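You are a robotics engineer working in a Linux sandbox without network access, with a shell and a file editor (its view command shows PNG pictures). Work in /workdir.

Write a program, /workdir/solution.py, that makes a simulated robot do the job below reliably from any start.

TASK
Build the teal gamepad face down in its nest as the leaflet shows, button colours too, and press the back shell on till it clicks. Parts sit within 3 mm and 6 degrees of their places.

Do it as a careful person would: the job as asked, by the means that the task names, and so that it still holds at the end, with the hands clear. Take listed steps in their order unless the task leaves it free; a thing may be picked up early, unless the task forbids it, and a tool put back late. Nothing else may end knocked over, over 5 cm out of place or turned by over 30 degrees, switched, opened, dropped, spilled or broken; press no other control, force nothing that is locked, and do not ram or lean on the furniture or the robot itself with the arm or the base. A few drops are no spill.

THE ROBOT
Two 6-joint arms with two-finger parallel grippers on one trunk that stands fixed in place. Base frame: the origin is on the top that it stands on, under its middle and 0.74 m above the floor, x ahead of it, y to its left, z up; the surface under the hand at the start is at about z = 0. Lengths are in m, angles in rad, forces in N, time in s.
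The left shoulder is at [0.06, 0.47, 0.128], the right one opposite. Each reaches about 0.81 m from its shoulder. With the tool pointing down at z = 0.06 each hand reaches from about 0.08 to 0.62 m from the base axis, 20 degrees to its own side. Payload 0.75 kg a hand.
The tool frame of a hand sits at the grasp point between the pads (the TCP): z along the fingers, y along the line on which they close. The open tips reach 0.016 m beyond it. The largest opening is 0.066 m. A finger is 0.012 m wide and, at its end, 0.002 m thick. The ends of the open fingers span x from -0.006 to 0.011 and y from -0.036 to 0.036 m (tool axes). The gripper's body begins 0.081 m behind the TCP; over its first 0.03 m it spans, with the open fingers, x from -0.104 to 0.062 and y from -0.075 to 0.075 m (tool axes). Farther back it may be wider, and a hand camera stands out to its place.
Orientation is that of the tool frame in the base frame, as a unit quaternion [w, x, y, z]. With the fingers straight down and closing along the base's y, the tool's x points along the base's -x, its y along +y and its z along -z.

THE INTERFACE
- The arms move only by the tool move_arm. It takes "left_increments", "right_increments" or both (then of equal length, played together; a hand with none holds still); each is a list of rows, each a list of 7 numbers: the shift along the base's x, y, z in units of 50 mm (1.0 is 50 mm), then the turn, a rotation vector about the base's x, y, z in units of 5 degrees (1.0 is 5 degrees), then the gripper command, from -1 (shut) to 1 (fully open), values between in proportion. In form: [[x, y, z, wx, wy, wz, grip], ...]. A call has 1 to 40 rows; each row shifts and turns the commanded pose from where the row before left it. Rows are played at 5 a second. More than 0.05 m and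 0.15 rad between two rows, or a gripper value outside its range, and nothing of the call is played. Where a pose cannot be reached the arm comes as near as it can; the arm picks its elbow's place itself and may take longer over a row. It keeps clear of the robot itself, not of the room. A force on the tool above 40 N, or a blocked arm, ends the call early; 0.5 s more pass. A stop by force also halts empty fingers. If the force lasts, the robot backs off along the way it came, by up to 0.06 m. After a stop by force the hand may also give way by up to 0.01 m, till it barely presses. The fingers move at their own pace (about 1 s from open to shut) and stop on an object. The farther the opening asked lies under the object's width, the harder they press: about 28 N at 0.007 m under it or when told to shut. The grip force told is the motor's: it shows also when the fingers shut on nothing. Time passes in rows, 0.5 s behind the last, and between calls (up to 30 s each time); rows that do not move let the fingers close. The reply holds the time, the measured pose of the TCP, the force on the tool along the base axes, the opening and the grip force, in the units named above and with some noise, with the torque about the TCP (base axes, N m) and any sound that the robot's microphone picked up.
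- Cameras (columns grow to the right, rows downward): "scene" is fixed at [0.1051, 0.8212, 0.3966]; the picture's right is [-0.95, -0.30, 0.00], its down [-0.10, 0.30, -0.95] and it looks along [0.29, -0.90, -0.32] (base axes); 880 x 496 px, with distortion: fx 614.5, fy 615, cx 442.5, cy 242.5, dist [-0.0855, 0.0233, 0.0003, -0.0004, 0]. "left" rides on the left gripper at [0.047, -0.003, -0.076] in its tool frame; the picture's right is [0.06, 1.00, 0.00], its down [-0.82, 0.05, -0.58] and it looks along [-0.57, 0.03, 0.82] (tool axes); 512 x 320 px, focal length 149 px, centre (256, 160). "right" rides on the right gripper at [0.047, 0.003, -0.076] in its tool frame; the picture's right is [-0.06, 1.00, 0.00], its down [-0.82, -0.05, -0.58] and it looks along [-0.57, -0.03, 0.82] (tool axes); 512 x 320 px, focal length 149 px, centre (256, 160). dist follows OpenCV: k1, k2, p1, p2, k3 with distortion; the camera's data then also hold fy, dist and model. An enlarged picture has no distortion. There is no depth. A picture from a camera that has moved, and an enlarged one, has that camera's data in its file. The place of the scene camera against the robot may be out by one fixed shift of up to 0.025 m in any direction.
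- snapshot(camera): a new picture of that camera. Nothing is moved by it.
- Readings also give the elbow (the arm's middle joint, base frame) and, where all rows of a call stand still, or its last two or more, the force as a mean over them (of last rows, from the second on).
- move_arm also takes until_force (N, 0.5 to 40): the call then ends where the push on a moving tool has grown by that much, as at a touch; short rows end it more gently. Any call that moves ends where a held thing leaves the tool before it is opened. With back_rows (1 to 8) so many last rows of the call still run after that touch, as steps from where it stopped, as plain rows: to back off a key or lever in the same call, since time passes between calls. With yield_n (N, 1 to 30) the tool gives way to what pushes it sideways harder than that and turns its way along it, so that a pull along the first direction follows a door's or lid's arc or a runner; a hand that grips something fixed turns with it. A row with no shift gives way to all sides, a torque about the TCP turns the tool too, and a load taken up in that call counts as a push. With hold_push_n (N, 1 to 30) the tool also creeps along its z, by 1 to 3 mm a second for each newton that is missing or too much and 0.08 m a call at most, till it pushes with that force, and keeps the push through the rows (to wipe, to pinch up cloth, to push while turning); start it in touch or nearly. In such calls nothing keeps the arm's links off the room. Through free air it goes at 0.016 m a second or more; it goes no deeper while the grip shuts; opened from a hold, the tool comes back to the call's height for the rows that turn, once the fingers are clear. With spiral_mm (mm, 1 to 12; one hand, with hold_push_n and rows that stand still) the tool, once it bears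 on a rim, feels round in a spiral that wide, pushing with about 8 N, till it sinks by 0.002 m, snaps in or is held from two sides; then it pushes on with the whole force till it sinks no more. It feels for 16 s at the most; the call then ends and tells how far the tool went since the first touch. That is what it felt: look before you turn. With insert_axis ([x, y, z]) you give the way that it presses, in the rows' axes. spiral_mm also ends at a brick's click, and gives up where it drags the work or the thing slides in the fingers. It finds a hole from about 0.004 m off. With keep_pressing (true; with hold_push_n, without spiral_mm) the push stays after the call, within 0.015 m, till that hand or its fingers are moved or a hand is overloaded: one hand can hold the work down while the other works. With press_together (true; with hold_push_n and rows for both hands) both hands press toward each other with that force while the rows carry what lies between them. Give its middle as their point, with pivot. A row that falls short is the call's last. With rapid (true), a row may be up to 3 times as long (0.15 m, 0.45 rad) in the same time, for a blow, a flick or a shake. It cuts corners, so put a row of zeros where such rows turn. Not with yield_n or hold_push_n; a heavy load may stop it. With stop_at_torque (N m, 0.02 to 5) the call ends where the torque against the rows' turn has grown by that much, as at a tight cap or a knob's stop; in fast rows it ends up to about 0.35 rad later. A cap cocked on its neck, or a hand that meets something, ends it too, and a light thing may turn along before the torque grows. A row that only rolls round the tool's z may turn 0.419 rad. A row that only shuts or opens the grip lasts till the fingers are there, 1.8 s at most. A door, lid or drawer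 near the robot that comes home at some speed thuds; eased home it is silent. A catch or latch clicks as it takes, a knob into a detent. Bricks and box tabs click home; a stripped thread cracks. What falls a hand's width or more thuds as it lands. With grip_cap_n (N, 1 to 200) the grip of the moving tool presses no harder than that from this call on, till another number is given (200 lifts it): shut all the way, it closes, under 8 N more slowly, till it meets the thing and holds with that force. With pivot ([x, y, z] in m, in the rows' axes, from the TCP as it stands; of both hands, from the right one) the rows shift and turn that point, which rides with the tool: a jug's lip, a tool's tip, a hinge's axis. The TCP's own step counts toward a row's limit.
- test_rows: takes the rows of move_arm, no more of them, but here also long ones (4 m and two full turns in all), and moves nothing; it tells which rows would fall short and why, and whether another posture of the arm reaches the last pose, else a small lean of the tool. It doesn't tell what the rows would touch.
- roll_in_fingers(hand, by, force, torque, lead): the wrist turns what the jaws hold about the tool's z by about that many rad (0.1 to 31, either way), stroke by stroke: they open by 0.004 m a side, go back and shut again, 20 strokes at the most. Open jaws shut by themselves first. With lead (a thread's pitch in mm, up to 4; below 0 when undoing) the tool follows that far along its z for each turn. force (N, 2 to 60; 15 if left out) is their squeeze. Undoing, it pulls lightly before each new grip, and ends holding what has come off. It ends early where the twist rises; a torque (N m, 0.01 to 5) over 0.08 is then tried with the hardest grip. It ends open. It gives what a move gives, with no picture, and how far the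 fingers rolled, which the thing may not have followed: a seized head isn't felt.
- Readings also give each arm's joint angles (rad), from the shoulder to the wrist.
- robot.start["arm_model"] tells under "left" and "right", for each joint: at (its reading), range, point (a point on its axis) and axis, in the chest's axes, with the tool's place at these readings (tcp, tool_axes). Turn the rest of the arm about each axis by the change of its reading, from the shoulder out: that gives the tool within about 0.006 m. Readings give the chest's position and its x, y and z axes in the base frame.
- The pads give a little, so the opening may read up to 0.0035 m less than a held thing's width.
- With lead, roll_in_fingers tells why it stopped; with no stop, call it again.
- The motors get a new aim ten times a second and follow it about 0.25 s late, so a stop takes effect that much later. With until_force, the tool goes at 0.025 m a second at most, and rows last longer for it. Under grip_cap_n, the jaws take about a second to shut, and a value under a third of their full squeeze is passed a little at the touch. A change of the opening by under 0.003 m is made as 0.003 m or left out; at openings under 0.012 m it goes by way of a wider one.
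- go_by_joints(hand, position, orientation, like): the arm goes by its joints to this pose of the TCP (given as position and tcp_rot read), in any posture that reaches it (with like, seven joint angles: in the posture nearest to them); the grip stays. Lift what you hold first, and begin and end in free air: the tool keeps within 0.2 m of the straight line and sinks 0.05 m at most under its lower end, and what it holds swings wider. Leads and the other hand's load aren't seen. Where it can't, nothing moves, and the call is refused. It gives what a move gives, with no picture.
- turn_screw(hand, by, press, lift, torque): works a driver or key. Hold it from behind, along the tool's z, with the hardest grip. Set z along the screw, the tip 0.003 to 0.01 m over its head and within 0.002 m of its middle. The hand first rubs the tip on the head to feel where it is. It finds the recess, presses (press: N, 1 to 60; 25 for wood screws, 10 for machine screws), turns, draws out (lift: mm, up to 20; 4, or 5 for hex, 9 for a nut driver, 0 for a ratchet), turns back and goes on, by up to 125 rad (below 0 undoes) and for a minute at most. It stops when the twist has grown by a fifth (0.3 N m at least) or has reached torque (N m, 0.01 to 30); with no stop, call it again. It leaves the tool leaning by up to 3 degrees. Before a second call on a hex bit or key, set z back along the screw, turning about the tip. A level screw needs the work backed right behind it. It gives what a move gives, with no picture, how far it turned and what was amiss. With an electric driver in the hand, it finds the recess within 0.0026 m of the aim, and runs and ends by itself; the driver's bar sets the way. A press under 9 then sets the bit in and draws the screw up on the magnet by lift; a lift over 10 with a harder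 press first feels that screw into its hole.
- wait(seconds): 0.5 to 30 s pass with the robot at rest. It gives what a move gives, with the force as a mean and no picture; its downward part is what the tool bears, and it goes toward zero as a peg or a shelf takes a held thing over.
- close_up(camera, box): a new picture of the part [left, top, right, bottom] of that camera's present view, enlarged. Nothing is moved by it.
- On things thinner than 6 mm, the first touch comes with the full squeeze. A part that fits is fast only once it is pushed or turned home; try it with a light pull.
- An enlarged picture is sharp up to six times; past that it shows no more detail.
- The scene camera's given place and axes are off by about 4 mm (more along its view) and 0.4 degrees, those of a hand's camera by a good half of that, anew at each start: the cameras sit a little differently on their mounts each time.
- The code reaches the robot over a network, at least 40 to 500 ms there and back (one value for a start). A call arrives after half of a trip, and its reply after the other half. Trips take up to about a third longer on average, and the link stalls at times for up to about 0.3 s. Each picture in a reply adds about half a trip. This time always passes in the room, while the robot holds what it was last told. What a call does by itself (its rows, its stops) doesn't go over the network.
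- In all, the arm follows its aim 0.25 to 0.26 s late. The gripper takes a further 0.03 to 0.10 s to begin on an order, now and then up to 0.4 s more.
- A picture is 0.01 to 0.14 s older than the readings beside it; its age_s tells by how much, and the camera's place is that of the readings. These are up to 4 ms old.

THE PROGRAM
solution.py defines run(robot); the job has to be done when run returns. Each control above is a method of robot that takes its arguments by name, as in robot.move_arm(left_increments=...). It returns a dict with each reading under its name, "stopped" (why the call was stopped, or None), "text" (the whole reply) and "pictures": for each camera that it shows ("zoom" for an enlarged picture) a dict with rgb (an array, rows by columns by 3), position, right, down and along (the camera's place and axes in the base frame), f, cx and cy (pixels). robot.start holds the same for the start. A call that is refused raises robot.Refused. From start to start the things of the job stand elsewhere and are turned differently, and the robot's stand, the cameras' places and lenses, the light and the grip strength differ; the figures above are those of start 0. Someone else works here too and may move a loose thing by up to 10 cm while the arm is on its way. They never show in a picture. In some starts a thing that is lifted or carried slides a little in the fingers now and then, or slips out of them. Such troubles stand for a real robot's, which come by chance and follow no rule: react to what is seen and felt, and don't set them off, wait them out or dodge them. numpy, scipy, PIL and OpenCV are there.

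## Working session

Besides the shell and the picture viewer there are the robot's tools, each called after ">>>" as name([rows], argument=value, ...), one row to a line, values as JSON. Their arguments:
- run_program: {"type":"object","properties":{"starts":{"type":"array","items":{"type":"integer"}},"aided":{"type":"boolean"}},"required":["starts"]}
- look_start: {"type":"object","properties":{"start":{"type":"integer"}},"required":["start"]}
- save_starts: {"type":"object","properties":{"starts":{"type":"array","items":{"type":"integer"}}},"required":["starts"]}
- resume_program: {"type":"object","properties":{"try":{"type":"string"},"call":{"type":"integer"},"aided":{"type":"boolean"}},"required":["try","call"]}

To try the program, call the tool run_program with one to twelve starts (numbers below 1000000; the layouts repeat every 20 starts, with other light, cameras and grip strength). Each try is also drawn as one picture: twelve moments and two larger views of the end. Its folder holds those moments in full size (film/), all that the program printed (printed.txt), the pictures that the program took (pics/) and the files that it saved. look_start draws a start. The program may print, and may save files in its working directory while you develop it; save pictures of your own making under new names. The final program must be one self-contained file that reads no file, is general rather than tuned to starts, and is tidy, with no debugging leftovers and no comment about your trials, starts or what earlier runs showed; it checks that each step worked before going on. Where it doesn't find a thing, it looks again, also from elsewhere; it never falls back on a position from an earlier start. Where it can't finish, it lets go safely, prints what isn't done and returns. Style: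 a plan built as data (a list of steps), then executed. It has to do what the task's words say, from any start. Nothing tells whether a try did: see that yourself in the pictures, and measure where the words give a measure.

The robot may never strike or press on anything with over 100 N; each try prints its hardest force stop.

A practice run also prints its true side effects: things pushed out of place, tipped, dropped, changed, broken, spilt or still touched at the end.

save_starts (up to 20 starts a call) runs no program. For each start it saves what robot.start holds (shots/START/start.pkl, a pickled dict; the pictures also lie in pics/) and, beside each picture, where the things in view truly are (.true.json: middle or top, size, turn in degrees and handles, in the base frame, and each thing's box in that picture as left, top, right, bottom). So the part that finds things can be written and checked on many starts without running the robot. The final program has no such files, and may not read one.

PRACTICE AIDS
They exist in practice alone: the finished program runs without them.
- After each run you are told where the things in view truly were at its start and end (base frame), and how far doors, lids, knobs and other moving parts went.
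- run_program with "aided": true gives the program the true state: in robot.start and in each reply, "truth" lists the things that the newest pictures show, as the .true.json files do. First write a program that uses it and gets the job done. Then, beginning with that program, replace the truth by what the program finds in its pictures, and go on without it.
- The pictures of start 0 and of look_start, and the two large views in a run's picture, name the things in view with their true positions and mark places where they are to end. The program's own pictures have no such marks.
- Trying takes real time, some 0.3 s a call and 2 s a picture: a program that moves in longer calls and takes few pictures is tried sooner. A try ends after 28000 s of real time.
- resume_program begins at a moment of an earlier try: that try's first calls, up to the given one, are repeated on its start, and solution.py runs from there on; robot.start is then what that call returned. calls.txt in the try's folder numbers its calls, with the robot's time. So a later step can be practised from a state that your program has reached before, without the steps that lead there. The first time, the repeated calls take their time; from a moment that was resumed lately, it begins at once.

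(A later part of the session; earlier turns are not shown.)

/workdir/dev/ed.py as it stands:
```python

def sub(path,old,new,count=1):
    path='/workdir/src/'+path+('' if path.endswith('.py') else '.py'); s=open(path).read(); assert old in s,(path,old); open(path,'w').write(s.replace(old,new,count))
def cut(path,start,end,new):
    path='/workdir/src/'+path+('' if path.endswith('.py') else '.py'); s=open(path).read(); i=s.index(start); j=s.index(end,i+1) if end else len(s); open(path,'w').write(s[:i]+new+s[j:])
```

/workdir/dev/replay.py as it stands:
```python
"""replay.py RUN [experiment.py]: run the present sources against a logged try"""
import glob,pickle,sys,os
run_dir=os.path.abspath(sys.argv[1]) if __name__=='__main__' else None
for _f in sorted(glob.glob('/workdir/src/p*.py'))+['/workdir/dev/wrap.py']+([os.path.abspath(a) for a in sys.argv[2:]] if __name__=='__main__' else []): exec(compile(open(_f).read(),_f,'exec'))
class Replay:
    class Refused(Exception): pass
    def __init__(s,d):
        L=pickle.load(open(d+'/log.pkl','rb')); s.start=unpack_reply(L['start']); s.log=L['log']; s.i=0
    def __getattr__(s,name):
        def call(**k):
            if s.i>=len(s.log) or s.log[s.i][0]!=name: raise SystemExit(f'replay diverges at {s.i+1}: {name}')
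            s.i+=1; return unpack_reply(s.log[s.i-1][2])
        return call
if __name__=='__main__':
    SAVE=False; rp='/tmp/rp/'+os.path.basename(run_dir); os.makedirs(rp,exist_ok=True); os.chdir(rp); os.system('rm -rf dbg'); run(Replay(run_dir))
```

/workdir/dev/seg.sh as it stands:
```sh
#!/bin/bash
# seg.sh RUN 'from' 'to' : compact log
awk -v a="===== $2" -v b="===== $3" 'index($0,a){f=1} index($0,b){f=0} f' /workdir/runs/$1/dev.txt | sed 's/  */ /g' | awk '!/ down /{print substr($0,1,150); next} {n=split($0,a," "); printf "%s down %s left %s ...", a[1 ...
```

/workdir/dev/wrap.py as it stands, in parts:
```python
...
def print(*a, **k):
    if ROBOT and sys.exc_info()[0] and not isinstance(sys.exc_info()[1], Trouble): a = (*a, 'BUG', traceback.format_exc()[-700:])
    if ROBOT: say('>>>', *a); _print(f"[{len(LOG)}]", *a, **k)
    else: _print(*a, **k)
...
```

>>> run_program(starts=[202,204,209,210,215,216,218,219])

```text
start 202: the program ran to its end; ended at 1084 s after 574 calls; force stops 0; side effects: none; picture: runs/026_start202/film.png
truly, at the start (base frame, m): red pad button middle [0.361, -0.175, 0.013], turned 95.0 degrees; yellow pad button middle [0.333, -0.237, 0.013], turned 2.0 degrees; blue pad button middle [0.449, -0.082, 0.007], turned 93.0 degrees; green pad button middle [0.36, -0.071, 0.013], turned 58.0 degrees; direction cross middle [0.218, 0.032, 0.014], turned -52.0 degrees; contact pad middle [0.255, 0.09, 0.016], turned -90.0 degrees; contact pad middle [0.255, 0.15, 0.016], turned -90.0 degrees; main board middle [0.38, -0.285, 0.022], turned -90.0 degrees; flat battery middle [0.314, -0.301, 0.011], turned -155.0 degrees; upright rumble motor middle [0.423, -0.147, 0.017], turned -12.0 degrees; upright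 rumble motor middle [0.162, -0.148, 0.014], turned -10.0 degrees; teal back shell middle [0.366, 0.095, 0.015], turned -90.0 degrees; front shell middle [0.278, -0.1, 0.032], turned -90.0 degrees; grey work board middle [0.3, -0.1, 0.022], turned -90.0 degrees; teal gamepad leaflet middle [0.571, -0.105, 0.133], turned -90.0 degrees; blue jack plug middle [0.388, -0.526, 0.006], turned -90.0 degrees
truly, at the end (base frame, m): red pad button middle [0.316, -0.048, 0.025], turned 56.0 degrees; yellow pad button middle [0.303, -0.035, 0.025], turned 78.0 degrees; green pad button middle [0.303, -0.061, 0.025], turned 169.0 degrees; direction cross middle [0.303, -0.144, 0.026], turned -90.0 degrees; contact pad middle [0.268, 0.025, 0.008], turned -115.0 degrees; contact pad middle [0.304, -0.145, 0.033], turned 143.0 degrees; main board middle [0.297, -0.096, 0.026], turned -90.0 degrees; flat battery middle [0.293, -0.097, 0.042], turned -90.0 degrees; upright rumble motor middle [0.252, -0.031, 0.038], turned -88.0 degrees; teal back shell middle [0.281, -0.096, 0.044], turned -90.0 degrees; yellow cloth middle [0.249, 0.451, 0.023], its own corners [[0.248, 0.458, 0.001], [0.219, 0.357, 0.001], [0.232, 0.427, 0.06], [0.27, 0.569, 0.001]], 22% lying open; blue jack plug middle [0.388, -0.526, 0.006], turned -90.0 degrees; yellow jack plug middle [0.416, -0.544, 0.006], turned -90.0 degrees; white jack plug middle [0.444, -0.562, 0.006], turned -90.0 degrees; yellow patch lead middle [0.278, -0.628, 0.002]; blue patch lead middle [0.253, -0.628, 0.002]
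[38] The leaflet shows: {'far': 'red', 'left': 'yellow', 'near': 'blue', 'right': 'green'}
[267] Trouble: the right pad has shifted in the fingers.
[274] Trouble: neither hand can take the right pad on from where it is.
[278] Trouble: neither hand can take the right pad on from where it is.
[282] Trouble: neither hand can take the right pad on from where it is.
[286] Trouble: neither hand can take the right pad on from where it is.
[290] Trouble: neither hand can take the right pad on from where it is.
[413] Trouble: the main board has shifted in the fingers.
[503] Trouble: the back shell has shifted in the fingers.
[573] The back shell has clicked home.
[574] sim 1084 real 1998 cpu 292

start 204: the program ran to its end; ended at 1209 s after 551 calls; force stops 0; side effects: none; picture: runs/026_start204/film.png
truly, at the start (base frame, m): red pad button middle [0.342, 0.139, 0.013], turned 83.0 degrees; yellow pad button middle [0.492, -0.066, 0.007], turned -34.0 degrees; blue pad button middle [0.401, -0.04, 0.013], turned -52.0 degrees; green pad button middle [0.385, 0.078, 0.013], turned -118.0 degrees; direction cross middle [0.231, 0.21, 0.014], turned 124.0 degrees; contact pad middle [0.305, 0.19, 0.016], turned -90.0 degrees; contact pad middle [0.305, 0.25, 0.016], turned -90.0 degrees; main board middle [0.461, -0.19, 0.022], turned 83.0 degrees; flat battery middle [0.381, -0.196, 0.011], turned -108.0 degrees; upright rumble motor middle [0.385, -0.134, 0.017], turned -46.0 degrees; upright rumble motor middle [0.209, -0.179, 0.013], turned -28.0 degrees; teal back shell middle [0.416, 0.195, 0.015], turned -90.0 degrees; front shell middle [0.328, 0.0, 0.032], turned -90.0 degrees; grey work board middle [0.35, 0.0, 0.022], turned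 -90.0 degrees; teal gamepad leaflet middle [0.621, -0.006, 0.133], turned -91.0 degrees; yellow cloth middle [0.299, 0.551, 0.023], its own corners [[0.298, 0.558, 0.001], [0.269, 0.457, 0.001], [0.282, 0.527, 0.06], [0.32, 0.669, 0.001]], 22% lying open
truly, at the end (base frame, m): red pad button middle [0.367, 0.051, 0.025], turned 124.0 degrees; blue pad button middle [0.341, 0.051, 0.025], turned -34.0 degrees; green pad button middle [0.354, 0.038, 0.025], turned -79.0 degrees; direction cross middle [0.354, -0.045, 0.026], turned 90.0 degrees; contact pad middle [0.354, -0.046, 0.033], turned -43.0 degrees; contact pad middle [0.354, 0.051, 0.033], turned 143.0 degrees; main board middle [0.348, 0.003, 0.026], turned -90.0 degrees; flat battery middle [0.343, 0.002, 0.042], turned -90.0 degrees; upright rumble motor middle [0.303, 0.068, 0.038], turned -90.0 degrees; teal back shell middle [0.332, 0.003, 0.044], turned -90.0 degrees; blue patch lead middle [0.303, -0.528, 0.002]; yellow cloth middle [0.299, 0.551, 0.023], its own corners [[0.298, 0.558, 0.001], [0.269, 0.457, 0.001], [0.282, 0.527, 0.06], [0.32, 0.669, 0.001]], 22% lying open; yellow patch lead middle [0.328, -0.528, 0.002]; white patch lead middle [0.354, -0.528, 0.002]; blue jack plug middle [0.438, -0.426, 0.006], turned -90.0 degrees; red patch lead middle [0.381, -0.528, 0.002]
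[38] The leaflet shows: {'far': 'red', 'left': 'yellow', 'near': 'blue', 'right': 'green'}
[235] Trouble: the left pad has shifted in the fingers.
[388] Trouble: the main board has shifted in the fingers.
[491] Trouble: the back shell has shifted in the fingers.
[550] The back shell has clicked home.
[551] sim 1208 real 2293 cpu 278

start 209: the program ran to its end; ended at 1073 s after 583 calls; force stops 0; side effects: none; picture: runs/026_start209/film.png
truly, at the start (base frame, m): red pad button middle [0.472, 0.043, 0.013], turned -84.0 degrees; yellow pad button middle [0.424, -0.003, 0.013], turned -162.0 degrees; blue pad button middle [0.419, -0.229, 0.013], turned 128.0 degrees; green pad button middle [0.405, 0.033, 0.013], turned -166.0 degrees; direction cross middle [0.233, -0.025, 0.014], turned 58.0 degrees; contact pad middle [0.305, 0.14, 0.016], turned -90.0 degrees; contact pad middle [0.305, 0.2, 0.016], turned -90.0 degrees; main board middle [0.496, -0.25, 0.013], turned -98.0 degrees; flat battery middle [0.367, -0.237, 0.011], turned -15.0 degrees; upright rumble motor middle [0.345, -0.185, 0.017], turned -90.0 degrees; upright rumble motor middle [0.242, -0.265, 0.017], turned 155.0 degrees; teal back shell middle [0.416, 0.145, 0.015], turned -90.0 degrees; front shell middle [0.328, -0.05, 0.032], turned -90.0 degrees; grey work board middle [0.35, -0.05, 0.022], turned -90.0 degrees; teal gamepad leaflet middle [0.619, 0.05, 0.133], turned -89.0 degrees; yellow cloth middle [0.299, 0.502, 0.023], its own corners [[0.297, 0.508, 0.001], [0.269, 0.407, 0.001], [0.282, 0.477, 0.06], [0.32, 0.62, 0.001]], 22% lying open
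truly, at the end (base frame, m): blue pad button middle [0.34, -0.001, 0.025], turned 115.0 degrees; direction cross middle [0.353, -0.097, 0.026], turned 0.0 degrees; contact pad middle [0.353, -0.097, 0.033], turned -172.0 degrees; contact pad middle [0.354, -0.001, 0.033], turned -111.0 degrees; flat battery middle [0.343, -0.049, 0.042], turned -90.0 degrees; upright rumble motor middle [0.303, 0.016, 0.038], turned -91.0 degrees; teal back shell middle [0.331, -0.048, 0.044], turned -90.0 degrees; yellow cloth middle [0.299, 0.502, 0.023], its own corners [[0.297, 0.508, 0.001], [0.269, 0.407, 0.001], [0.282, 0.477, 0.06], [0.32, 0.62, 0.001]], 22% lying open; blue jack plug middle [0.438, -0.476, 0.006], turned -90.0 degrees; blue patch lead middle [0.304, -0.578, 0.002]; yellow patch lead middle [0.329, -0.578, 0.002]; white patch lead middle [0.354, -0.578, 0.002]; red patch lead middle [0.381, -0.578, 0.002]; green patch lead middle [0.408, -0.578, 0.002]; white jack plug middle [0.495, -0.512, 0.006], turned -90.0 degrees; red jack plug middle [0.523, -0.53, 0.006], turned -90.0 degrees
[39] The leaflet shows: {'far': 'red', 'left': 'yellow', 'near': 'blue', 'right': 'green'}
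[338] Trouble: the right motor has shifted in the fingers.
[429] Trouble: the main board has shifted in the fingers.
[520] Trouble: the back shell has shifted in the fingers.
[582] The back shell has clicked home.
[583] sim 1073 real 1894 cpu 264

start 210: the program ran to its end; ended at 1170 s after 594 calls; force stops 0; side effects: none; picture: runs/026_start210/film.png
truly, at the start (base frame, m): red pad button middle [0.356, -0.135, 0.013], turned -173.0 degrees; yellow pad button middle [0.429, -0.013, 0.013], turned -35.0 degrees; blue pad button middle [0.405, 0.022, 0.013], turned 149.0 degrees; green pad button middle [0.37, -0.217, 0.013], turned -75.0 degrees; direction cross middle [0.354, 0.29, 0.008], turned 39.0 degrees; contact pad middle [0.305, 0.14, 0.016], turned -90.0 degrees; contact pad middle [0.305, 0.2, 0.016], turned -90.0 degrees; main board middle [0.446, -0.237, 0.022], turned -90.0 degrees; flat battery middle [0.345, -0.265, 0.011], turned -90.0 degrees; upright rumble motor middle [0.385, -0.176, 0.017], turned -102.0 degrees; upright rumble motor middle [0.21, -0.073, 0.013], turned 8.0 degrees; teal back shell middle [0.416, 0.145, 0.015], turned -90.0 degrees; front shell middle [0.328, -0.05, 0.032], turned -90.0 degrees; grey work board middle [0.35, -0.05, 0.022], turned -90.0 degrees; teal gamepad leaflet middle [0.6, -0.007, 0.133], turned -91.0 degrees; blue jack plug middle [0.438, -0.476, 0.006], turned -90.0 degrees
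truly, at the end (base frame, m): yellow pad button middle [0.351, 0.012, 0.025], turned 11.0 degrees; blue pad button middle [0.339, 0.0, 0.025], turned -168.0 degrees; green pad button middle [0.351, -0.013, 0.025], turned 0.0 degrees; direction cross middle [0.352, -0.096, 0.026], turned 0.0 degrees; contact pad middle [0.352, -0.097, 0.033], turned -146.0 degrees; contact pad middle [0.351, -0.001, 0.033], turned -45.0 degrees; main board middle [0.345, -0.047, 0.026], turned -91.0 degrees; flat battery middle [0.34, -0.152, 0.025], turned -93.0 degrees; upright rumble motor middle [0.3, -0.113, 0.038], turned -90.0 degrees; upright rumble motor middle [0.3, 0.017, 0.038], turned -88.0 degrees; teal back shell middle [0.416, 0.146, 0.015], turned -90.0 degrees; yellow cloth middle [0.299, 0.502, 0.023], its own corners [[0.297, 0.508, 0.001], [0.269, 0.407, 0.001], [0.282, 0.477, 0.06], [0.32, 0.62, 0.001]], 22% lying open; blue jack plug middle [0.438, -0.476, 0.006], turned -90.0 degrees; blue patch lead middle [0.304, -0.578, 0.002]; yellow patch lead middle [0.329, -0.578, 0.002]; white patch lead middle [0.354, -0.578, 0.002]
[38] The leaflet shows: {'far': 'red', 'left': 'yellow', 'near': 'blue', 'right': 'green'}
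[432] Trouble: the main board has shifted in the fingers.
[510] Trouble: the battery does not sit right.
[531] Trouble: the battery is no longer where it was.
[542] Trouble: the battery is no longer where it was.
[553] Trouble: the battery is no longer where it was.
[562] Trouble: the battery is no longer where it was.
[571] Trouble: the battery is no longer where it was.
[582] Trouble: the battery is no longer where it was.
[593] Trouble: the battery is no longer where it was.
[593] Not done: install battery; install back shell; press home back shell
[594] sim 1170 real 1884 cpu 268

start 215: the program ran to its end; ended at 1356 s after 645 calls; force stops 0; side effects: none; picture: runs/026_start215/film.png
truly, at the start (base frame, m): red pad button middle [0.445, -0.063, 0.007], turned 9.0 degrees; yellow pad button middle [0.445, 0.049, 0.007], turned -8.0 degrees; blue pad button middle [0.416, -0.192, 0.013], turned 55.0 degrees; green pad button middle [0.423, -0.019, 0.013], turned 36.0 degrees; direction cross middle [0.228, 0.04, 0.014], turned 180.0 degrees; contact pad middle [0.255, 0.09, 0.016], turned -90.0 degrees; contact pad middle [0.255, 0.15, 0.016], turned -90.0 degrees; main board middle [0.38, -0.285, 0.022], turned -90.0 degrees; flat battery middle [0.295, -0.287, 0.011], turned 170.0 degrees; upright rumble motor middle [0.45, -0.127, 0.011], turned 89.0 degrees; upright rumble motor middle [0.234, -0.262, 0.017], turned -139.0 degrees; teal back shell middle [0.366, 0.095, 0.015], turned -90.0 degrees; front shell middle [0.278, -0.1, 0.032], turned -90.0 degrees; grey work board middle [0.3, -0.1, 0.022], turned -90.0 degrees; teal gamepad leaflet middle [0.565, -0.1, 0.133], turned -90.0 degrees; yellow cloth middle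 [0.249, 0.451, 0.023], its own corners [[0.248, 0.458, 0.001], [0.219, 0.357, 0.001], [0.232, 0.427, 0.06], [0.27, 0.569, 0.001]], 22% lying open
truly, at the end (base frame, m): yellow pad button middle [0.303, -0.035, 0.025], turned -56.0 degrees; blue pad button middle [0.29, -0.048, 0.025], turned -11.0 degrees; direction cross middle [0.303, -0.145, 0.026], turned 0.0 degrees; contact pad middle [0.303, -0.145, 0.033], turned -166.0 degrees; contact pad middle [0.303, -0.049, 0.033], turned -72.0 degrees; main board middle [0.297, -0.097, 0.026], turned -89.0 degrees; flat battery middle [0.292, -0.097, 0.042], turned -89.0 degrees; upright rumble motor middle [0.252, -0.031, 0.038], turned -80.0 degrees; upright rumble motor middle [0.252, -0.161, 0.038], turned -91.0 degrees; teal back shell middle [0.281, -0.096, 0.044], turned -90.0 degrees; yellow cloth middle [0.249, 0.451, 0.023], its own corners [[0.248, 0.458, 0.001], [0.219, 0.357, 0.001], [0.232, 0.427, 0.06], [0.27, 0.569, 0.001]], 22% lying open; blue jack plug middle [0.388, -0.526, 0.006], turned -90.0 degrees; yellow jack plug middle [0.416, -0.544, 0.006], turned -90.0 degrees; front shell middle [0.281, -0.096, 0.032], turned -90.0 degrees; yellow patch lead middle [0.278, -0.628, 0.002]; blue patch lead middle [0.253, -0.628, 0.002]
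[38] The leaflet shows: {'far': 'red', 'left': 'yellow', 'near': 'blue', 'right': 'green'}
[216] Trouble: the cross has shifted in the fingers.
[272] Trouble: the left arm was stopped in row 4 (left hand): the held thing left the tool.
[485] Trouble: the main board has shifted in the fingers.
[589] Trouble: the back shell has shifted in the fingers.
[644] The back shell has clicked home.
[645] sim 1356 real 2833 cpu 347

start 216: the program ran to its end; ended at 3026 s after 776 calls; force stops 0; side effects: none; picture: runs/026_start216/film.png
truly, at the start (base frame, m): red pad button middle [0.384, -0.284, 0.013], turned 102.0 degrees; yellow pad button middle [0.454, -0.033, 0.013], turned 97.0 degrees; blue pad button middle [0.383, -0.318, 0.013], turned -87.0 degrees; green pad button middle [0.498, -0.297, 0.006], turned -96.0 degrees; direction cross middle [0.233, 0.001, 0.014], turned -39.0 degrees; contact pad middle [0.305, 0.09, 0.016], turned -90.0 degrees; contact pad middle [0.305, 0.15, 0.016], turned -90.0 degrees; main board middle [0.43, -0.285, 0.022], turned -90.0 degrees; flat battery middle [0.345, -0.315, 0.011], turned -90.0 degrees; upright rumble motor middle [0.453, -0.104, 0.017], turned -34.0 degrees; upright rumble motor middle [0.233, -0.204, 0.017], turned 126.0 degrees; teal back shell middle [0.416, 0.095, 0.015], turned -90.0 degrees; front shell middle [0.328, -0.1, 0.032], turned -90.0 degrees; grey work board middle [0.35, -0.1, 0.022], turned -90.0 degrees; teal gamepad leaflet middle [0.618, -0.069, 0.133], turned -91.0 degrees; yellow cloth middle [0.299, 0.452, 0.023], its own corners [[0.297, 0.458, 0.001], [0.269, 0.357, 0.001], [0.282, 0.427, 0.06], [0.32, 0.57, 0.001]], 22% lying open
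truly, at the end (base frame, m): red pad button middle [0.365, -0.052, 0.025], turned 83.0 degrees; yellow pad button middle [0.351, -0.038, 0.025], turned -54.0 degrees; blue pad button middle [0.339, -0.052, 0.025], turned -65.0 degrees; green pad button middle [0.351, -0.065, 0.025], turned -8.0 degrees; direction cross middle [0.352, -0.147, 0.026], turned -90.0 degrees; contact pad middle [0.352, -0.147, 0.033], turned -144.0 degrees; contact pad middle [0.351, -0.052, 0.033], turned -37.0 degrees; main board middle [0.346, -0.1, 0.026], turned -90.0 degrees; flat battery middle [0.352, -0.201, 0.021], turned -74.0 degrees; upright rumble motor middle [0.3, -0.035, 0.038], turned -90.0 degrees; upright rumble motor middle [0.3, -0.164, 0.038], turned -92.0 degrees; teal back shell middle [0.416, 0.095, 0.015], turned -90.0 degrees; front shell middle [0.328, -0.1, 0.032], turned -90.0 degrees; grey work board middle [0.35, -0.1, 0.022], turned -90.0 degrees; blue jack plug middle [0.438, -0.526, 0.006], turned -90.0 degrees; blue patch lead middle [0.304, -0.628, 0.002]
[38] The leaflet shows: {'far': 'red', 'left': 'yellow', 'near': 'blue', 'right': 'green'}
[169] Trouble: neither hand can take the green button on from where it is.
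[173] Trouble: neither hand can take the green button on from where it is.
[316] Trouble: the left pad has shifted in the fingers.
[323] Trouble: neither hand can take the left pad on from where it is.
[328] Trouble: neither hand can take the left pad on from where it is.
[332] Trouble: neither hand can take the left pad on from where it is.
[487] Trouble: the main board has shifted in the fingers.
[539] Trouble: the right arm was stopped in row 8 (right hand): the held thing left the tool.
[666] Trouble: the battery is not to be found.
Traceback (most recent call last):
  File "solution.py", line 2198, in run
    try: globals().get('experiment', _run)(ROBOT)
         ~~~~~~~~~~~~~~~~~~~~~~~~~~~~~~~~~^^^^^^^
  File "solution.py", line 2277, in experiment
    say('todo', DROP['todo']); _run(robot)
                               ~~~~^^^^^^^
  File "solution.py", line 2120, in run
    if not builder.attempt(*step):
           ~~~~~~~~~~~~~~~^^^^^^^
  File "solution.py", line 2089, in attempt
    getattr(self, action)(*arguments)
    ~~~~~~~~~~~~~~~~~~~~~^^^^^^^^^^^^
  File "solution.py", line 2212, in g
    r = f(*a, **k)
  File "solution.py", line 2046, in install
    self.locate(part)
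    ~~~~~~~~~~~^^^^^^
  File "solution.py", line 1800, in locate
    self.search([part], part.last_place, [search_pass])
    ~~~~~~~~~~~^^^^^^^^^^^^^^^^^^^^^^^^^^^^^^^^^^^^^^^^
  File "solution.py", line 1768, in search
    bench.scan(arm.look(near + grid((-85, 85), (-85, 85))))
               ~~~~~~~~^^^^^^^^^^^^^^^^^^^^^^^^^^^^^^^^^^^
  File "solution.py", line 2178, in look
    v = _look(self, *a, **k); v.call = len(LOG); v.arm = self.side; v.angles = self.angles
  File "solution.py", line 1023, in look
    picture = self.robot.close_up(camera=self.side, box=box)["pictures"]["zoom"]
              ~~~~~~~~~~~~~~~~~~~^^^^^^^^^^^^^^^^^^^^^^^^^^^
  File "solution.py", line 2147, in call
    if s.t > 3000: raise KeyboardInterrupt('dev time limit')
                   ^^^^^^^^^^^^^^^^^^^^^^^^^^^^^^^^^^^^^^^^^
KeyboardInterrupt: dev time limit
[776] sim 3026 real 5098 cpu 1954

start 218: the program ran to its end; ended at 656 s after 305 calls; force stops 0; side effects: none; picture: runs/026_start218/film.png
truly, at the start (base frame, m): red pad button middle [0.491, -0.119, 0.007], turned -11.0 degrees; yellow pad button middle [0.432, -0.068, 0.013], turned -150.0 degrees; blue pad button middle [0.478, -0.157, 0.013], turned -131.0 degrees; green pad button middle [0.38, -0.13, 0.013], turned -6.0 degrees; direction cross middle [0.247, 0.133, 0.014], turned 42.0 degrees; contact pad middle [0.305, 0.14, 0.016], turned -90.0 degrees; contact pad middle [0.305, 0.2, 0.016], turned -90.0 degrees; main board middle [0.43, -0.235, 0.022], turned -90.0 degrees; flat battery middle [0.345, -0.265, 0.011], turned -90.0 degrees; upright rumble motor middle [0.345, -0.185, 0.017], turned -90.0 degrees; upright rumble motor middle [0.254, -0.165, 0.017], turned 35.0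 degrees; teal back shell middle [0.416, 0.145, 0.015], turned -90.0 degrees; front shell middle [0.328, -0.05, 0.032], turned -90.0 degrees; grey work board middle [0.35, -0.05, 0.022], turned -90.0 degrees; teal gamepad leaflet middle [0.621, -0.101, 0.133], turned -91.0 degrees; yellow cloth middle [0.299, 0.501, 0.023], its own corners [[0.298, 0.508, 0.001], [0.269, 0.407, 0.001], [0.282, 0.477, 0.06], [0.32, 0.619, 0.001]], 22% lying open
truly, at the end (base frame, m): red pad button middle [0.364, -0.002, 0.025], turned -56.0 degrees; yellow pad button middle [0.351, 0.011, 0.025], turned -104.0 degrees; blue pad button middle [0.338, -0.002, 0.025], turned -173.0 degrees; green pad button middle [0.351, -0.015, 0.025], turned -21.0 degrees; direction cross middle [0.352, -0.098, 0.026], turned 0.0 degrees; contact pad middle [0.307, 0.156, 0.014], turned -110.0 degrees; contact pad middle [0.351, -0.002, 0.033], turned -105.0 degrees; main board middle [0.43, -0.235, 0.022], turned -90.0 degrees; flat battery middle [0.345, -0.265, 0.011], turned -90.0 degrees; upright rumble motor middle [0.345, -0.185, 0.017], turned -90.0 degrees; upright rumble motor middle [0.254, -0.165, 0.017], turned 35.0 degrees; teal back shell middle [0.416, 0.145, 0.015], turned -90.0 degrees; yellow cloth middle [0.299, 0.501, 0.023], its own corners [[0.298, 0.508, 0.001], [0.269, 0.407, 0.001], [0.282, 0.477, 0.06], [0.32, 0.619, 0.001]], 22% lying open; blue jack plug middle [0.438, -0.476, 0.006], turned -90.0 degrees; blue patch lead middle [0.303, -0.578, 0.002]; yellow patch lead middle [0.328, -0.578, 0.002]
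[40] The leaflet shows: {'far': 'red', 'left': 'yellow', 'near': 'blue', 'right': 'green'}
[192] Trouble: the cross has shifted in the fingers.
[272] Trouble: the right arm was stopped in row 5 (right hand): the held thing left the tool.
[279] Trouble: neither hand can take the right pad on from where it is.
[283] Trouble: neither hand can take the right pad on from where it is.
[287] Trouble: neither hand can take the right pad on from where it is.
[291] Trouble: neither hand can take the right pad on from where it is.
[296] Trouble: neither hand can take the right pad on from where it is.
[300] Trouble: neither hand can take the right pad on from where it is.
[304] Trouble: neither hand can take the right pad on from where it is.
[304] Not done: install right pad; install left motor; install right motor; install main board; install battery; install back shell; press home back shell
[305] sim 656 real 1232 cpu 245

start 219: the program ran to its end; ended at 754 s after 332 calls; force stops 0; side effects: none; picture: runs/026_start219/film.png
truly, at the start (base frame, m): red pad button middle [0.442, -0.199, 0.007], turned 9.0 degrees; yellow pad button middle [0.36, -0.065, 0.013], turned -37.0 degrees; blue pad button middle [0.325, -0.24, 0.013], turned 125.0 degrees; green pad button middle [0.287, -0.002, 0.013], turned -172.0 degrees; direction cross middle [0.227, 0.199, 0.014], turned 21.0 degrees; contact pad middle [0.255, 0.09, 0.016], turned -90.0 degrees; contact pad middle [0.255, 0.15, 0.016], turned -90.0 degrees; main board middle [0.38, -0.285, 0.022], turned -90.0 degrees; flat battery middle [0.295, -0.315, 0.011], turned -90.0 degrees; upright rumble motor middle [0.427, -0.099, 0.017], turned -74.0 degrees; upright rumble motor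 middle [0.179, -0.225, 0.017], turned 118.0 degrees; teal back shell middle [0.366, 0.095, 0.015], turned -90.0 degrees; front shell middle [0.278, -0.1, 0.032], turned -90.0 degrees; grey work board middle [0.3, -0.1, 0.022], turned -90.0 degrees; teal gamepad leaflet middle [0.563, -0.119, 0.133], turned -90.0 degrees; yellow cloth middle [0.249, 0.451, 0.023], its own corners [[0.248, 0.458, 0.001], [0.219, 0.357, 0.001], [0.232, 0.427, 0.06], [0.27, 0.569, 0.001]], 22% lying open
truly, at the end (base frame, m): red pad button middle [0.315, -0.052, 0.024], turned -4.0 degrees; yellow pad button middle [0.302, -0.039, 0.024], turned -143.0 degrees; blue pad button middle [0.289, -0.052, 0.025], turned 114.0 degrees; green pad button middle [0.301, -0.065, 0.025], turned -153.0 degrees; direction cross middle [0.301, -0.148, 0.027], turned -90.0 degrees; contact pad middle [0.267, 0.025, 0.008], turned -112.0 degrees; contact pad middle [0.301, -0.052, 0.033], turned -37.0 degrees; main board middle [0.38, -0.285, 0.022], turned -90.0 degrees; flat battery middle [0.295, -0.315, 0.011], turned -90.0 degrees; upright rumble motor middle [0.427, -0.099, 0.017], turned -74.0 degrees; upright rumble motor middle [0.179, -0.225, 0.017], turned 118.0 degrees; teal back shell middle [0.366, 0.095, 0.015], turned -90.0 degrees; yellow cloth middle [0.249, 0.451, 0.023], its own corners [[0.248, 0.458, 0.001], [0.219, 0.357, 0.001], [0.232, 0.427, 0.06], [0.27, 0.569, 0.001]], 22% lying open; blue jack plug middle [0.388, -0.526, 0.006], turned -90.0 degrees; yellow jack plug middle [0.416, -0.544, 0.006], turned -90.0 degrees; front shell middle [0.278, -0.1, 0.032], turned -90.0 degrees
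[38] The leaflet shows: {'far': 'red', 'left': 'yellow', 'near': 'blue', 'right': 'green'}
[298] Trouble: the right pad has shifted in the fingers.
[305] Trouble: neither hand can take the right pad on from where it is.
[309] Trouble: neither hand can take the right pad on from where it is.
[313] Trouble: neither hand can take the right pad on from where it is.
[317] Trouble: neither hand can take the right pad on from where it is.
[321] Trouble: neither hand can take the right pad on from where it is.
[326] Trouble: neither hand can take the right pad on from where it is.
[331] Trouble: neither hand can take the right pad on from where it is.
[331] Not done: install right pad; install left motor; install right motor; install main board; install battery; install back shell; press home back shell
[332] sim 754 real 1252 cpu 179
```

```bash
cd /workdir/dev; cp /tmp/e.py e_tmp.py; python3 e_tmp.py; cat /tmp/t11c.txt | cut -c1-900; ./seg.sh 026_start202 'right pad' 'left motor'
```

```text
024_start12 11s 61:redbu - | 63:redbu - | 65:redbu - | 69:redbu 0.93 t0 | 98:yelbu 0.86 t1 | 126:blubu 0.86 t1 | 154:grebu 0.78 t79 | 182:grebu 0.90 t79 | 210:grebu 0.90 t1 | 239:croc 0.36 t5 | 241:croc 0.79 t1 | 285:lefft 0.93 t0 | 317:right 0.88 t1 | 422:right 0.87 t1 | 440:right 0.91 t1 | 471:lef m 0.89 t1 | 501:rig m 0.89 t0 | 532:mai b 0.84 t0 | 563:batat 0.16 t9 | 565:batat 0.97 t0 | 597:bac s 0.94 t0
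024_start57 18s 65:redbu 0.98 t1 | 99:yelbu 0.88 t1 | 129:blubu 0.98 t3 | 159:grebu 0.79 t1 | 187:croc 0.76 t0 | 218:lefft 0.43 t1 | 220:lefft - | 222:lefft 0.92 t1 | 226:lefft 0.75 t1 | 228:lefft 0.95 t1 | 230:lefft 0.91 t1 | 272:lefft 0.75 t1 | 274:lefft 0.95 t1 | 276:lefft 0.91 t1 | 280:lefft 0.83 t0 | 282:lefft 0.90 t1 | 284:lefft 0.92 t1 | 292:lefft 0.84 t0 | 294:lefft 0.65 t1 | 296:lefft 0.91 t1 | 338:lefft 0.79 t1 | 340:lefft 0.95 t1 | 342:lefft 0.92 t1 | 346:lefft 0.86 t0 | 348:lefft 0.90 t1 | 350:lefft 0.91 t1 | 358:lefft 0.86 t1 | 360:lefft 0.91 t0 | 363:lefft 0.92 t1 | 381:lefft 0.86 t1 | 383:lefft 0.75 t1 | 386:lefft 0.92 t1 | 390:lefft 0.77 t1 | 392:lefft 0.95 t0 | 394:lefft 0.92 t1 | 430:lefft 0.88 t1 | 432:lefft 0.80 t1 | 435:lefft 0.92 t1 | 441:lefft 0.82 t0 | 443:lefft 0.95 t1 | 486:right 0.88 t1 | 488:right 0.86 t1 | 490:right 0.93 t1 | 518:right 0.89 t0 | 520:right 0.8
024_start70 14s 70:redbu 0.88 t1 | 100:yelbu 0.93 t1 | 133:blubu 0.92 t1 | 173:grebu 0.87 t1 | 201:croc 0.35 t23 | 203:croc 0.93 t3 | 227:croc 0.81 t0 | 261:lefft 0.89 t1 | 295:right 0.86 t1 | 327:lef m 0.95 t22 | 376:rig m 0.81 t0 | 408:mai b 0.84 t1 | 442:mai b 0.80 t1 | 473:batat 0.94 t0 | 506:bac s 0.90 t1
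[250 486s] ===== right pad
[252 489s] located [245.2 91.7 14.4] tilt 0.0 yaw 0.3 s0.93
[252 489s] plan right final c3.5 w35 o47.0 pick az 75 lean -15 put az -0 lean -15 q3 1.95
[256 500s] approach q0.97 n120 [-2. -1. -1.3 0.1 0. -0. ] 
[260 down pick left -1.5 ... 16.2/0.9/0 6.9/1.5/1 5.0/1.1/4 -1.5/1.1/-1
[262 507s] grip 33.6
[263 509s] DROP right pad 6 16
[266 515s] see_shell q0.96 n176 [ 0.6 1.1 -0.1 -0.1 -0.2 -0.2] 
[267 515s] measure_load q0.13 n69 [ 1. 0.6 -0.2 0. 0.1 0.1] 
[267 515s] measure_load q0.17 n68 [ 1.4 0.4 -3.3 -0. 2.9 -0. ] 
[267 515s] >>> Trouble: the right pad has shifted in the fingers.
[268 517s] grip 0.0
[270 520s] see_shell q0.99 n267 [-0.1 -0.7 -0. -0.2 -0.2 0.2] 
[270 520s] ===== right pad
[274 528s] located [289.5 -50.4 36. ] tilt 175.4 yaw -174.4 s0.89
[274 528s] >>> Trouble: neither hand can take the right pad on from where it is.
[276 543s] see_shell q0.94 n257 [-0.2 -0.3 0.3 -0.2 0.2 -0.1] 
[276 543s] ===== right pad
[278 551s] located [289.3 -50.7 36.3] tilt 175.5 yaw -175.4 s0.92
[278 551s] >>> Trouble: neither hand can take the right pad on from where it is.
[280 562s] see_shell q0.96 n251 [-0.1 0. 0.6 -0.3 -0.1 0. ] 
[280 562s] ===== right pad
[282 565s] located [290.3 -49.5 36.1] tilt 177.8 yaw 173.6 s0.88
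[282 565s] >>> Trouble: neither hand can take the right pad on from where it is.
[284 573s] see_shell q0.93 n251 [-0.2 0.2 0.5 -0.3 -0.1 0. ] 
[284 573s] ===== right pad
[286 578s] located [289.7 -50. 36.2] tilt 175.2 yaw -174.2 s0.92
[286 578s] >>> Trouble: neither hand can take the right pad on from where it is.
[288 587s] see_shell q1.00 n271 [ 0.7 -0.2 0.5 -0.3 0. 0.1] 
[288 587s] ===== right pad
[290 592s] located [290.9 -49.8 36.1] tilt 176.7 yaw -175.8 s0.89
[290 592s] >>> Trouble: neither hand can take the right pad on from where it is.
[292 599s] see_shell q0.90 n274 [-0.3 0. 0.6 -0.3 -0. -0.1] 
[292 599s] ===== right pad
[294 602s] located [290.9 -50.2 33.2] tilt 0.6 yaw 4.8 s0.89
[294 602s] plan right final c6.5 w35 o40.0 pick az 125 lean -14 put az -0 lean -15 q3 1.95
[298 625s] approach q0.88 n105 [-0.1 -1.2 -2.4 0.2 0.3 0. ] 
[303 down pick left -0.1 ... 4.9/0.5/2 1.4/0.0/3 0.9/0.0/3 -0.1/0.1/3
[305 634s] grip 32.9
[309 644s] see_shell q0.96 n160 [ 0.3 1.1 -0.1 -0.1 -0.1 -0.1] 
[310 644s] measure_load q0.65 n100 [-2.3 -0. 0.2 0.3 -0.1 -0.7] 
[310 644s] measure_load q0.65 n101 [-2.4 -0. 0.4 0.4 -0.4 -0.5] 
[318 down insert left 1.5 ... 7.5/0.3/4 4.8/0.5/4 3.3/0.4/6 1.5/0.3/13
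[322 664s] see_shell q0.98 n225 [ 0. -0.4 0.9 -0.1 0.4 0.3] 
[323 664s] check q0.85 n115 [ 1. 1.2 -0.8 1.3 -0.3 0.2] across 1.5 along 0.8
```

```bash
cd /workdir/dev; ./seg.sh 026_start218 'right pad' 'zzz' | head -24; echo; ./seg.sh 026_start219 'right pad' 'zzz' | head -24; cat dvm.py dsh.py
```

```text
[259 494s] ===== right pad
[261 497s] located [299.7 141.6 14.6] tilt 0.0 yaw -0.0 s0.91
[261 497s] plan right final c5.2 w35 o47.0 pick az 75 lean -25 put az 1 lean -25 q3 1.73
[265 520s] approach q0.95 n123 [-1.7 -1.4 -1. 0.3 0.1 -0.1] 
[269 down pick left 0.4 ... 7.0/0.9/-1 3.3/1.5/-1 6.0/1.9/2 0.4/0.6/2
[271 528s] grip 33.2
[272 530s] STOPPED stopped in row 5 (right hand): the held thing left the tool; the commanded pose is now the measured one
[272 530s] >>> Trouble: the right arm was stopped in row 5 (right hand): the held thing left the tool.
[273 531s] grip 0.0
[275 534s] see_shell q0.99 n251 [-0.2 0.6 0.3 0.1 -0.1 0.1] 
[275 534s] ===== right pad
[279 551s] located [345.5 -1.3 36. ] tilt 176.2 yaw 174.7 s0.92
[279 551s] >>> Trouble: neither hand can take the right pad on from where it is.
[281 557s] see_shell q0.99 n269 [ 0.1 -0.5 -0. -0. -0. 0. ] 
[281 557s] ===== right pad
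[283 563s] located [346.2 0.4 35.8] tilt 176.3 yaw 176.0 s0.89
[283 563s] >>> Trouble: neither hand can take the right pad on from where it is.
[285 571s] see_shell q0.97 n274 [-0.1 -0.2 0.5 -0.3 0.1 0. ] 
[285 571s] ===== right pad
[287 575s] located [345.2 0.5 36. ] tilt 175.8 yaw -174.4 s0.91
[287 575s] >>> Trouble: neither hand can take the right pad on from where it is.
[289 587s] see_shell q0.98 n264 [-0. 0.4 0.2 -0. -0. -0. ] 
[289 587s] ===== right pad
[291 592s] located [346. -1.3 36. ] tilt 176.2 yaw -67.2 s0.87

[279 594s] ===== right pad
[281 597s] located [256.1 89.5 14.8] tilt 0.0 yaw -1.2 s0.85
[281 597s] plan right final c3.2 w35 o47.0 pick az 74 lean -10 put az -0 lean -10 q3 1.89
[285 610s] approach q0.97 n118 [ 1.9 -0.4 -2. -0.1 0.1 -0. ] 
[291 down pick left -1.1 ... 3.5/2.3/-1 2.2/2.1/1 2.7/2.5/1 -1.1/0.3/0
[293 623s] grip 33.8
[294 624s] DROP right pad 6 16
[297 631s] see_shell q0.99 n196 [ 0.3 -1.3 0.2 -0.2 0. 0.1] 
[298 631s] measure_load q0.08 n69 [-0. -0.1 -0.2 -0. 0. 0. ] 
[298 631s] measure_load q0.12 n67 [-0.1 -0. -2.5 0.2 -5. -0.2] 
[298 631s] >>> Trouble: the right pad has shifted in the fingers.
[299 634s] grip 0.0
[301 637s] see_shell q0.99 n261 [ 0.5 0.3 0. -0.1 0. -0. ] 
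[301 637s] ===== right pad
[305 647s] located [267.5 24. 12.7] tilt 175.3 yaw -12.5 s0.93
[305 647s] >>> Trouble: neither hand can take the right pad on from where it is.
[307 657s] see_shell q0.99 n264 [-0.1 0. 0.2 -0.2 -0.1 -0. ] 
[307 657s] ===== right pad
[309 664s] located [269.1 24.8 8.8] tilt 175.7 yaw 177.0 s0.90
[309 664s] >>> Trouble: neither hand can take the right pad on from where it is.
[311 672s] see_shell q1.00 n255 [ 0.2 0.2 0.1 -0.1 -0. -0. ] 
[311 672s] ===== right pad
[313 676s] located [269.3 24.7 8.8] tilt 175.7 yaw -178.1 s0.91
[313 676s] >>> Trouble: neither hand can take the right pad on from where it is.
"""dvm.py COLS RUN:call[_k] ... raw with prefix r"""
from lv import *
from replay import _print
ims=[]
for a in sys.argv[2:]:
    run,c=a.split(':'); run=run if '_' in run else [d for d in sorted(os.listdir('/workdir/runs')) if d.endswith('start'+run)][-1]
    raw=c[0]=='r'; c=c.lstrip('r'); c,k=(c.split('_')+['0'])[:2]; c=int(c)
    f=f'/workdir/runs/{run}/dbg/{c:04d}_{k}.jpg'
    if os.path.exists(f) and not raw: ims.append(cv2.imread(f))
    elif c in looks(run): B,v=state(run,c); ims.append(draw(v,[],text=str(c)))
    else: _print('no',c)
sheet(ims,int(sys.argv[1]))
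"""dsh.py COLS SCALE start:call ... (run prefix via RUN env): raw view at or before the call"""
from lv import *
ims=[]
for a in sys.argv[3:]:
    s,c=a.split(':'); run=[d for d in sorted(os.listdir('/workdir/runs')) if d.endswith('start'+s)][-1] if '_' not in s else s
    c=max(k for k in looks(run) if k<=int(c)); B,v=state(run,c); ims.append(draw(v,[],text=f"{s}:{c} {looks(run)[c]['who']}"))
sheet(ims,int(sys.argv[1]),float(sys.argv[2]))
```

```bash
cd /workdir/dev; ./seg.sh 026_start215 'left motor' 'zzz' | cut -c1-130 | grep -v "see_shell\|measure_load\|grip" | head -70
```

```text
[357 764s] ===== left motor
[359 769s] located [ 435.9 -127.7 10.8] tilt 89.6 yaw 88.9 s0.88
[359 769s] plan right RELAY [250. 36. 17.] c34.2 w22 o34.0 pick az -1 lean -20 put az 59 lean -20 q3 1.44
[362 777s] approach q0.98 n132 [-0.2 -0.4 0.1 0.3 0. 0.1] 
[366 down pick left -0.3 ... 16.8/1.2/5 7.2/1.4/4 2.0/1.5/1 -0.3/0.6/-2
[378 down set_down left 0.2 ... 7.5/0.5/1 5.7/0.5/3 3.4/0.3/3 0.2/0.5/6
[383 815s] located [250.5 37.9 17.3] tilt 89.7 yaw 148.6 s0.87
[383 815s] plan left RELAY [225. 15. 6.] c7.2 w22 o34.0 pick az -121 lean -55 put az 66 lean 35 q3 1.86
[386 830s] approach q0.91 n219 [-0.4 1.2 -1.2 -0.2 0.4 -0. ] 
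[391 down pick left -0.5 ... 6.0/0.6/3 1.4/1.6/3 2.1/1.4/3 -0.5/0.9/3
[407 down set_down left 1.2 ... 1.4/1.1/4 1.4/1.1/5 1.3/1.2/7 1.2/1.5/10
[411 874s] located [223.5 12.9 6.6] tilt 0.0 yaw -15.7 s0.93
[411 874s] plan left final c0.6 w22 o34.0 pick az -91 lean -0 put az -75 lean -0 q3 1.00
[414 885s] approach q0.88 n207 [ 1.1 -0.4 0.2 0. 0.1 0. ] 
[418 down pick left -0.1 ... 13.8/0.8/2 7.8/1.5/3 3.2/1.3/-0 -0.1/1.5/2
[433 down insert left 0.5 ... 5.0/1.3/5 4.2/1.0/3 1.3/1.1/7 0.5/1.2/10
[438 918s] check q0.91 n203 [-0.4 0.7 0.5 0.3 -0.1 -0.4] across 0.5 along -0.8
[438 918s] ===== right motor
[441 927s] located [ 230.8 -263.2 6.7] tilt 0.0 yaw -49.4 s0.88
[441 927s] plan right final c0.7 w22 o34.0 pick az 11 lean 0 put az 60 lean -0 q3 1.98
[444 934s] approach q0.77 n227 [ 0.1 0.1 0.6 0.1 -0. 2.1] 
[448 down pick left 0.0 ... 13.6/2.1/5 6.4/0.6/4 2.2/0.8/4 0.0/0.9/4
[464 down insert left -0.6 ... 5.5/0.7/7 1.3/0.2/4 0.8/0.4/8 -0.6/0.9/10
[469 968s] check q0.86 n195 [-0.2 0.1 0.3 -0.3 0.3 -0.5] across 0.3 along -0.2
[469 968s] ===== main board
[471 972s] located [ 377.2 -284.9 32. ] tilt 0.1 yaw -0.4 s0.84
[471 972s] plan right final c0.7 w54.8 o66.0 pick az -0 lean 0 put az -0 lean -0 q3 1.64
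[474 979s] approach q0.98 n232 [ 0. -0.2 0.2 -0.1 0.1 0. ] 
[478 down pick left -0.6 ... 11.5/1.8/4 4.4/0.5/4 1.9/0.5/4 -0.6/0.7/3
[481 990s] DROP main board 5 13
[485 997s] >>> Trouble: the main board has shifted in the fingers.
[488 1001s] ===== main board
[506 1086s] located [ 347.8 -218.6 31.9] tilt 0.0 yaw -1.0 s0.78
[506 1086s] plan right final c0.9 w54.8 o66.0 pick az -1 lean 5 put az -0 lean 5 q3 1.59
[509 1103s] approach q0.97 n230 [ 0.1 -0.2 0.4 -0.2 -0.1 0.1] 
[514 down pick left -1.1 ... 11.1/0.5/4 4.7/0.5/4 1.9/0.4/3 -1.1/0.5/9
[532 down insert left 0.2 ... 5.2/0.3/3 1.9/0.7/4 0.9/0.9/9 0.2/0.8/8
[537 1144s] check q0.84 n245 [-0. -0.4 -0.8 -0.2 0.1 -0.4] across 0.6 along 0.7
[537 1144s] ===== battery
[539 1148s] located [ 293.1 -288.2 3.7] tilt 0.1 yaw -100.5 s0.85
[539 1148s] plan right final c0.7 w30 o42.0 pick az -10 lean -0 put az 90 lean -0 q3 1.63
[542 1154s] approach q0.79 n169 [ 0.2 0.6 0.9 -0.1 -0.3 -0.2] 
[546 down pick left -0.3 ... 12.3/0.3/4 5.1/0.7/5 2.4/0.9/4 -0.3/0.8/3
[564 down insert left 0.5 ... 4.0/0.6/4 1.8/0.6/3 0.7/0.7/4 0.5/1.0/8
[569 1197s] check q0.94 n102 [-0.3 -0. -0.3 -1.6 -0.3 -0.5] across 0.4 along 0.2
[569 1197s] ===== back shell
[572 1206s] located [386.3 94.5 7.3] tilt 0.1 yaw -0.4 s0.93
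[572 1206s] plan left final c2.2 w58.3 o66.0 pick az -90 lean -20 put az -90 lean -20 q3 0.95
[575 1212s] approach q0.96 n154 [-0.2 -0.1 -0.1 0.3 0. -0.2] 
[580 down pick left 0.1 ... 7.5/0.5/3 3.7/0.7/4 1.3/0.1/3 0.1/0.6/4
[584 1227s] DROP back shell 20 28
[589 1239s] >>> Trouble: the back shell has shifted in the fingers.
[592 1243s] ===== back shell
[596 1259s] located [281.4 -70.7 43.7] tilt 0.1 yaw 4.0 s0.92
[596 1259s] plan right final c1.7 w58.3 o66.0 pick az 94 lean 10 put az 90 lean 10 q3 1.46
[599 1285s] approach q0.96 n185 [-0.1 0.1 0.2 -0.3 0.3 -0.1] 
[604 down pick left 0.0 ... 10.4/0.3/3 5.0/0.1/4 1.6/0.2/3 0.0/0.8/4
[621 down insert left 0.5 ... 5.7/0.9/2 2.3/0.7/5 1.2/0.9/9 0.5/1.0/10
[625 1324s] check q0.94 n215 [-0.7 0.3 0.9 -0.3 0.3 0.2] across 0.9 along -0.8
[625 1324s] ===== press
[636 down press_home left 3.7 ... 7.9/0.9/2 6.9/0.9/4 5.5/1.0/4 3.7/0.8/9
[641 1347s] HEARD snap
[643 1350s] press True 53.6/7 52.8/14 52.1/21 50.8/21 49.0/26 48.8/26
[644 1353s] >>> The back shell has clicked home.
[645 1356s] >>> sim 1356 real 2833 cpu 347
```

```bash
cd /workdir/dev; ./seg.sh 026_start210 'main board' 'zzz' | cut -c1-140 | grep -v "see_shell" | head -62
```

```text
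[414 768s] ===== main board
[416 772s] located [ 449.2 -237.4 31.7] tilt 0.1 yaw -0.1 s0.84
[416 772s] plan right final c0.8 w34.8 o46.8 pick az 90 lean -0 put az 90 lean -0 q3 1.24
[419 780s] approach q0.99 n255 [-0.1 0.4 -0.2 -0.1 0.1 0. ] 
[423 down pick left -0.1 ... 11.6/1.4/4 4.8/0.6/3 2.3/0.3/4 -0.1/0.8/4
[425 789s] grip 33.5
[426 791s] DROP main board 1 10
[432 801s] measure_load q0.00 n146 [0. 0. 0. 0. 0. 0.] 
[432 801s] measure_load q0.00 n146 [0. 0. 0. 0. 0. 0.] 
[432 801s] >>> Trouble: the main board has shifted in the fingers.
[433 802s] grip 0.0
[435 804s] ===== main board
[443 826s] located [ 447.6 -237.2 31.8] tilt 0.1 yaw -0.6 s0.85
[443 826s] plan right final c1.0 w54.8 o66.0 pick az -1 lean -5 put az -0 lean -5 q3 1.31
[446 838s] approach q1.00 n236 [-0.1 0. -0.1 -0.1 0.2 0. ] 
[450 down pick left 0.4 ... 10.9/1.2/4 4.6/0.2/4 2.1/0.1/3 0.4/0.1/3
[452 847s] grip 53.6
[457 854s] measure_load q0.81 n197 [ 0.3 -0.1 0.4 -0.2 0.3 0. ] 
[466 down insert left 0.8 ... 7.1/0.4/3 4.4/0.7/3 1.6/0.9/3 0.8/0.8/13
[471 872s] check q0.90 n245 [ 0.1 -0.3 -0.6 -0.1 0. -0.7] across 0.4 along 0.6
[471 872s] ===== battery
[473 876s] located [ 347.6 -265.1 6.5] tilt 0.0 yaw -0.0 s0.94
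[473 876s] plan right final c0.7 w50 o62.0 pick az -0 lean 0 put az -0 lean -0 q3 1.24
[476 882s] approach q0.93 n185 [ 0.6 0.1 -0.1 -0.1 -0.1 -0. ] 
[480 down pick left -2.0 ... 11.5/0.6/4 5.1/0.9/3 2.3/0.3/4 -2.0/1.2/2
[483 down pick left -0.1 ... -0. -0.2] 2.1/1.2/2 -0.1/1.0/3
[485 894s] grip 48.9
[487 898s] DROP battery 12 21
[490 903s] measure_load q0.22 n128 [-0.6 -1.3 1.6 -0.1 -0.2 -0.4] 
[490 903s] measure_load q0.67 n98 [ 4.9 -1.3 2.3 -0.7 -13.1 0.5] 
[496 down insert left 0.7 ... 8.1/0.6/4 4.9/0.8/4 2.8/0.9/3 0.7/0.7/4
[501 922s] check q0.99 n132 [-1.8 2.9 -4.7 -0.5 1.5 -1.4] across 5.3 along 2.3
[504 925s] check q0.99 n133 [-0.7 2.7 -5.3 1.5 -0. -0.8] across 5.1 along 3.1
[507 932s] check q0.97 n136 [-1.3 -1.9 -4.1 0.5 1. -0.9] across 4.2 along 2.2
[510 937s] check q0.98 n133 [ 1.3 -2.1 -4.2 0.6 -0.9 -1.4] across 4.4 along 2.1
[510 937s] >>> Trouble: the battery does not sit right.
[512 940s] ===== battery
[518 959s] not confirmed [343. -50. 41.]
[528 983s] located [ 341.2 -149.7 13.4] tilt 16.6 yaw -0.6 s0.72
[528 983s] plan right final c2.2 w30 o42.0 pick az 89 lean -13 put az 90 lean 5 q3 1.12
[531 989s] approach q0.50 n130 [ 0.7 -0.5 -0.2 -2. 0.3 0.6] 
[531 989s] >>> Trouble: the battery is no longer where it was.
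[533 994s] ===== battery
[539 1013s] located [ 341. -153.1 8.3] tilt 5.0 yaw 0.9 s0.62
[539 1013s] plan right final c1.9 w30 o42.0 pick az 91 lean 5 put az 90 lean -0 q3 1.23
[542 1019s] approach q0.38 n152 [-1.3 0.7 0.3 0.1 0.6 3.1] 
[542 1019s] >>> Trouble: the battery is no longer where it was.
[544 1024s] ===== battery
[550 1039s] located [ 341.7 -152.9 7.8] tilt 0.0 yaw 1.2 s0.64
[550 1039s] plan right final c1.0 w30 o42.0 pick az 91 lean -5 put az 90 lean -5 q3 1.33
[553 1044s] approach q0.37 n154 [-0.7 0.1 0.8 -0.1 -0. 0.5] 
[553 1044s] >>> Trouble: the battery is no longer where it was.
[555 1052s] ===== battery
[559 1060s] located [ 341.4 -152.3 6.1] tilt 0.0 yaw 1.4 s0.72
[559 1060s] plan right final c1.8 w30 o42.0 pick az 91 lean -10 put az 90 lean -10 q3 1.42
[562 1069s] approach q0.41 n151 [-0.9 0.9 -1. -0. 0.1 0.3] 
[562 1069s] >>> Trouble: the battery is no longer where it was.
[564 1077s] ===== battery
[568 1089s] located [ 340.5 -151. 5.8] tilt 0.0 yaw 1.4 s0.72
[568 1089s] plan right final c1.3 w30 o42.0 pick az 91 lean -10 put az 90 lean -10 q3 1.42
[571 1096s] approach q0.38 n152 [ 0.7 -0.3 -0.3 -0. -0. 0. ] 
[571 1096s] >>> Trouble: the battery is no longer where it was.
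```

```bash
cd /workdir/dev; python3 dvm.py 3 026_start210:490 026_start210:528 026_start210:r531 026_start210:559 026_start215:r438 026_start215:r596 ; python3 - <<'E'
import cv2; im=cv2.imread('/workdir/v/a.png'); print(im.shape)
E
```

```text
(640, 1536, 3)
```

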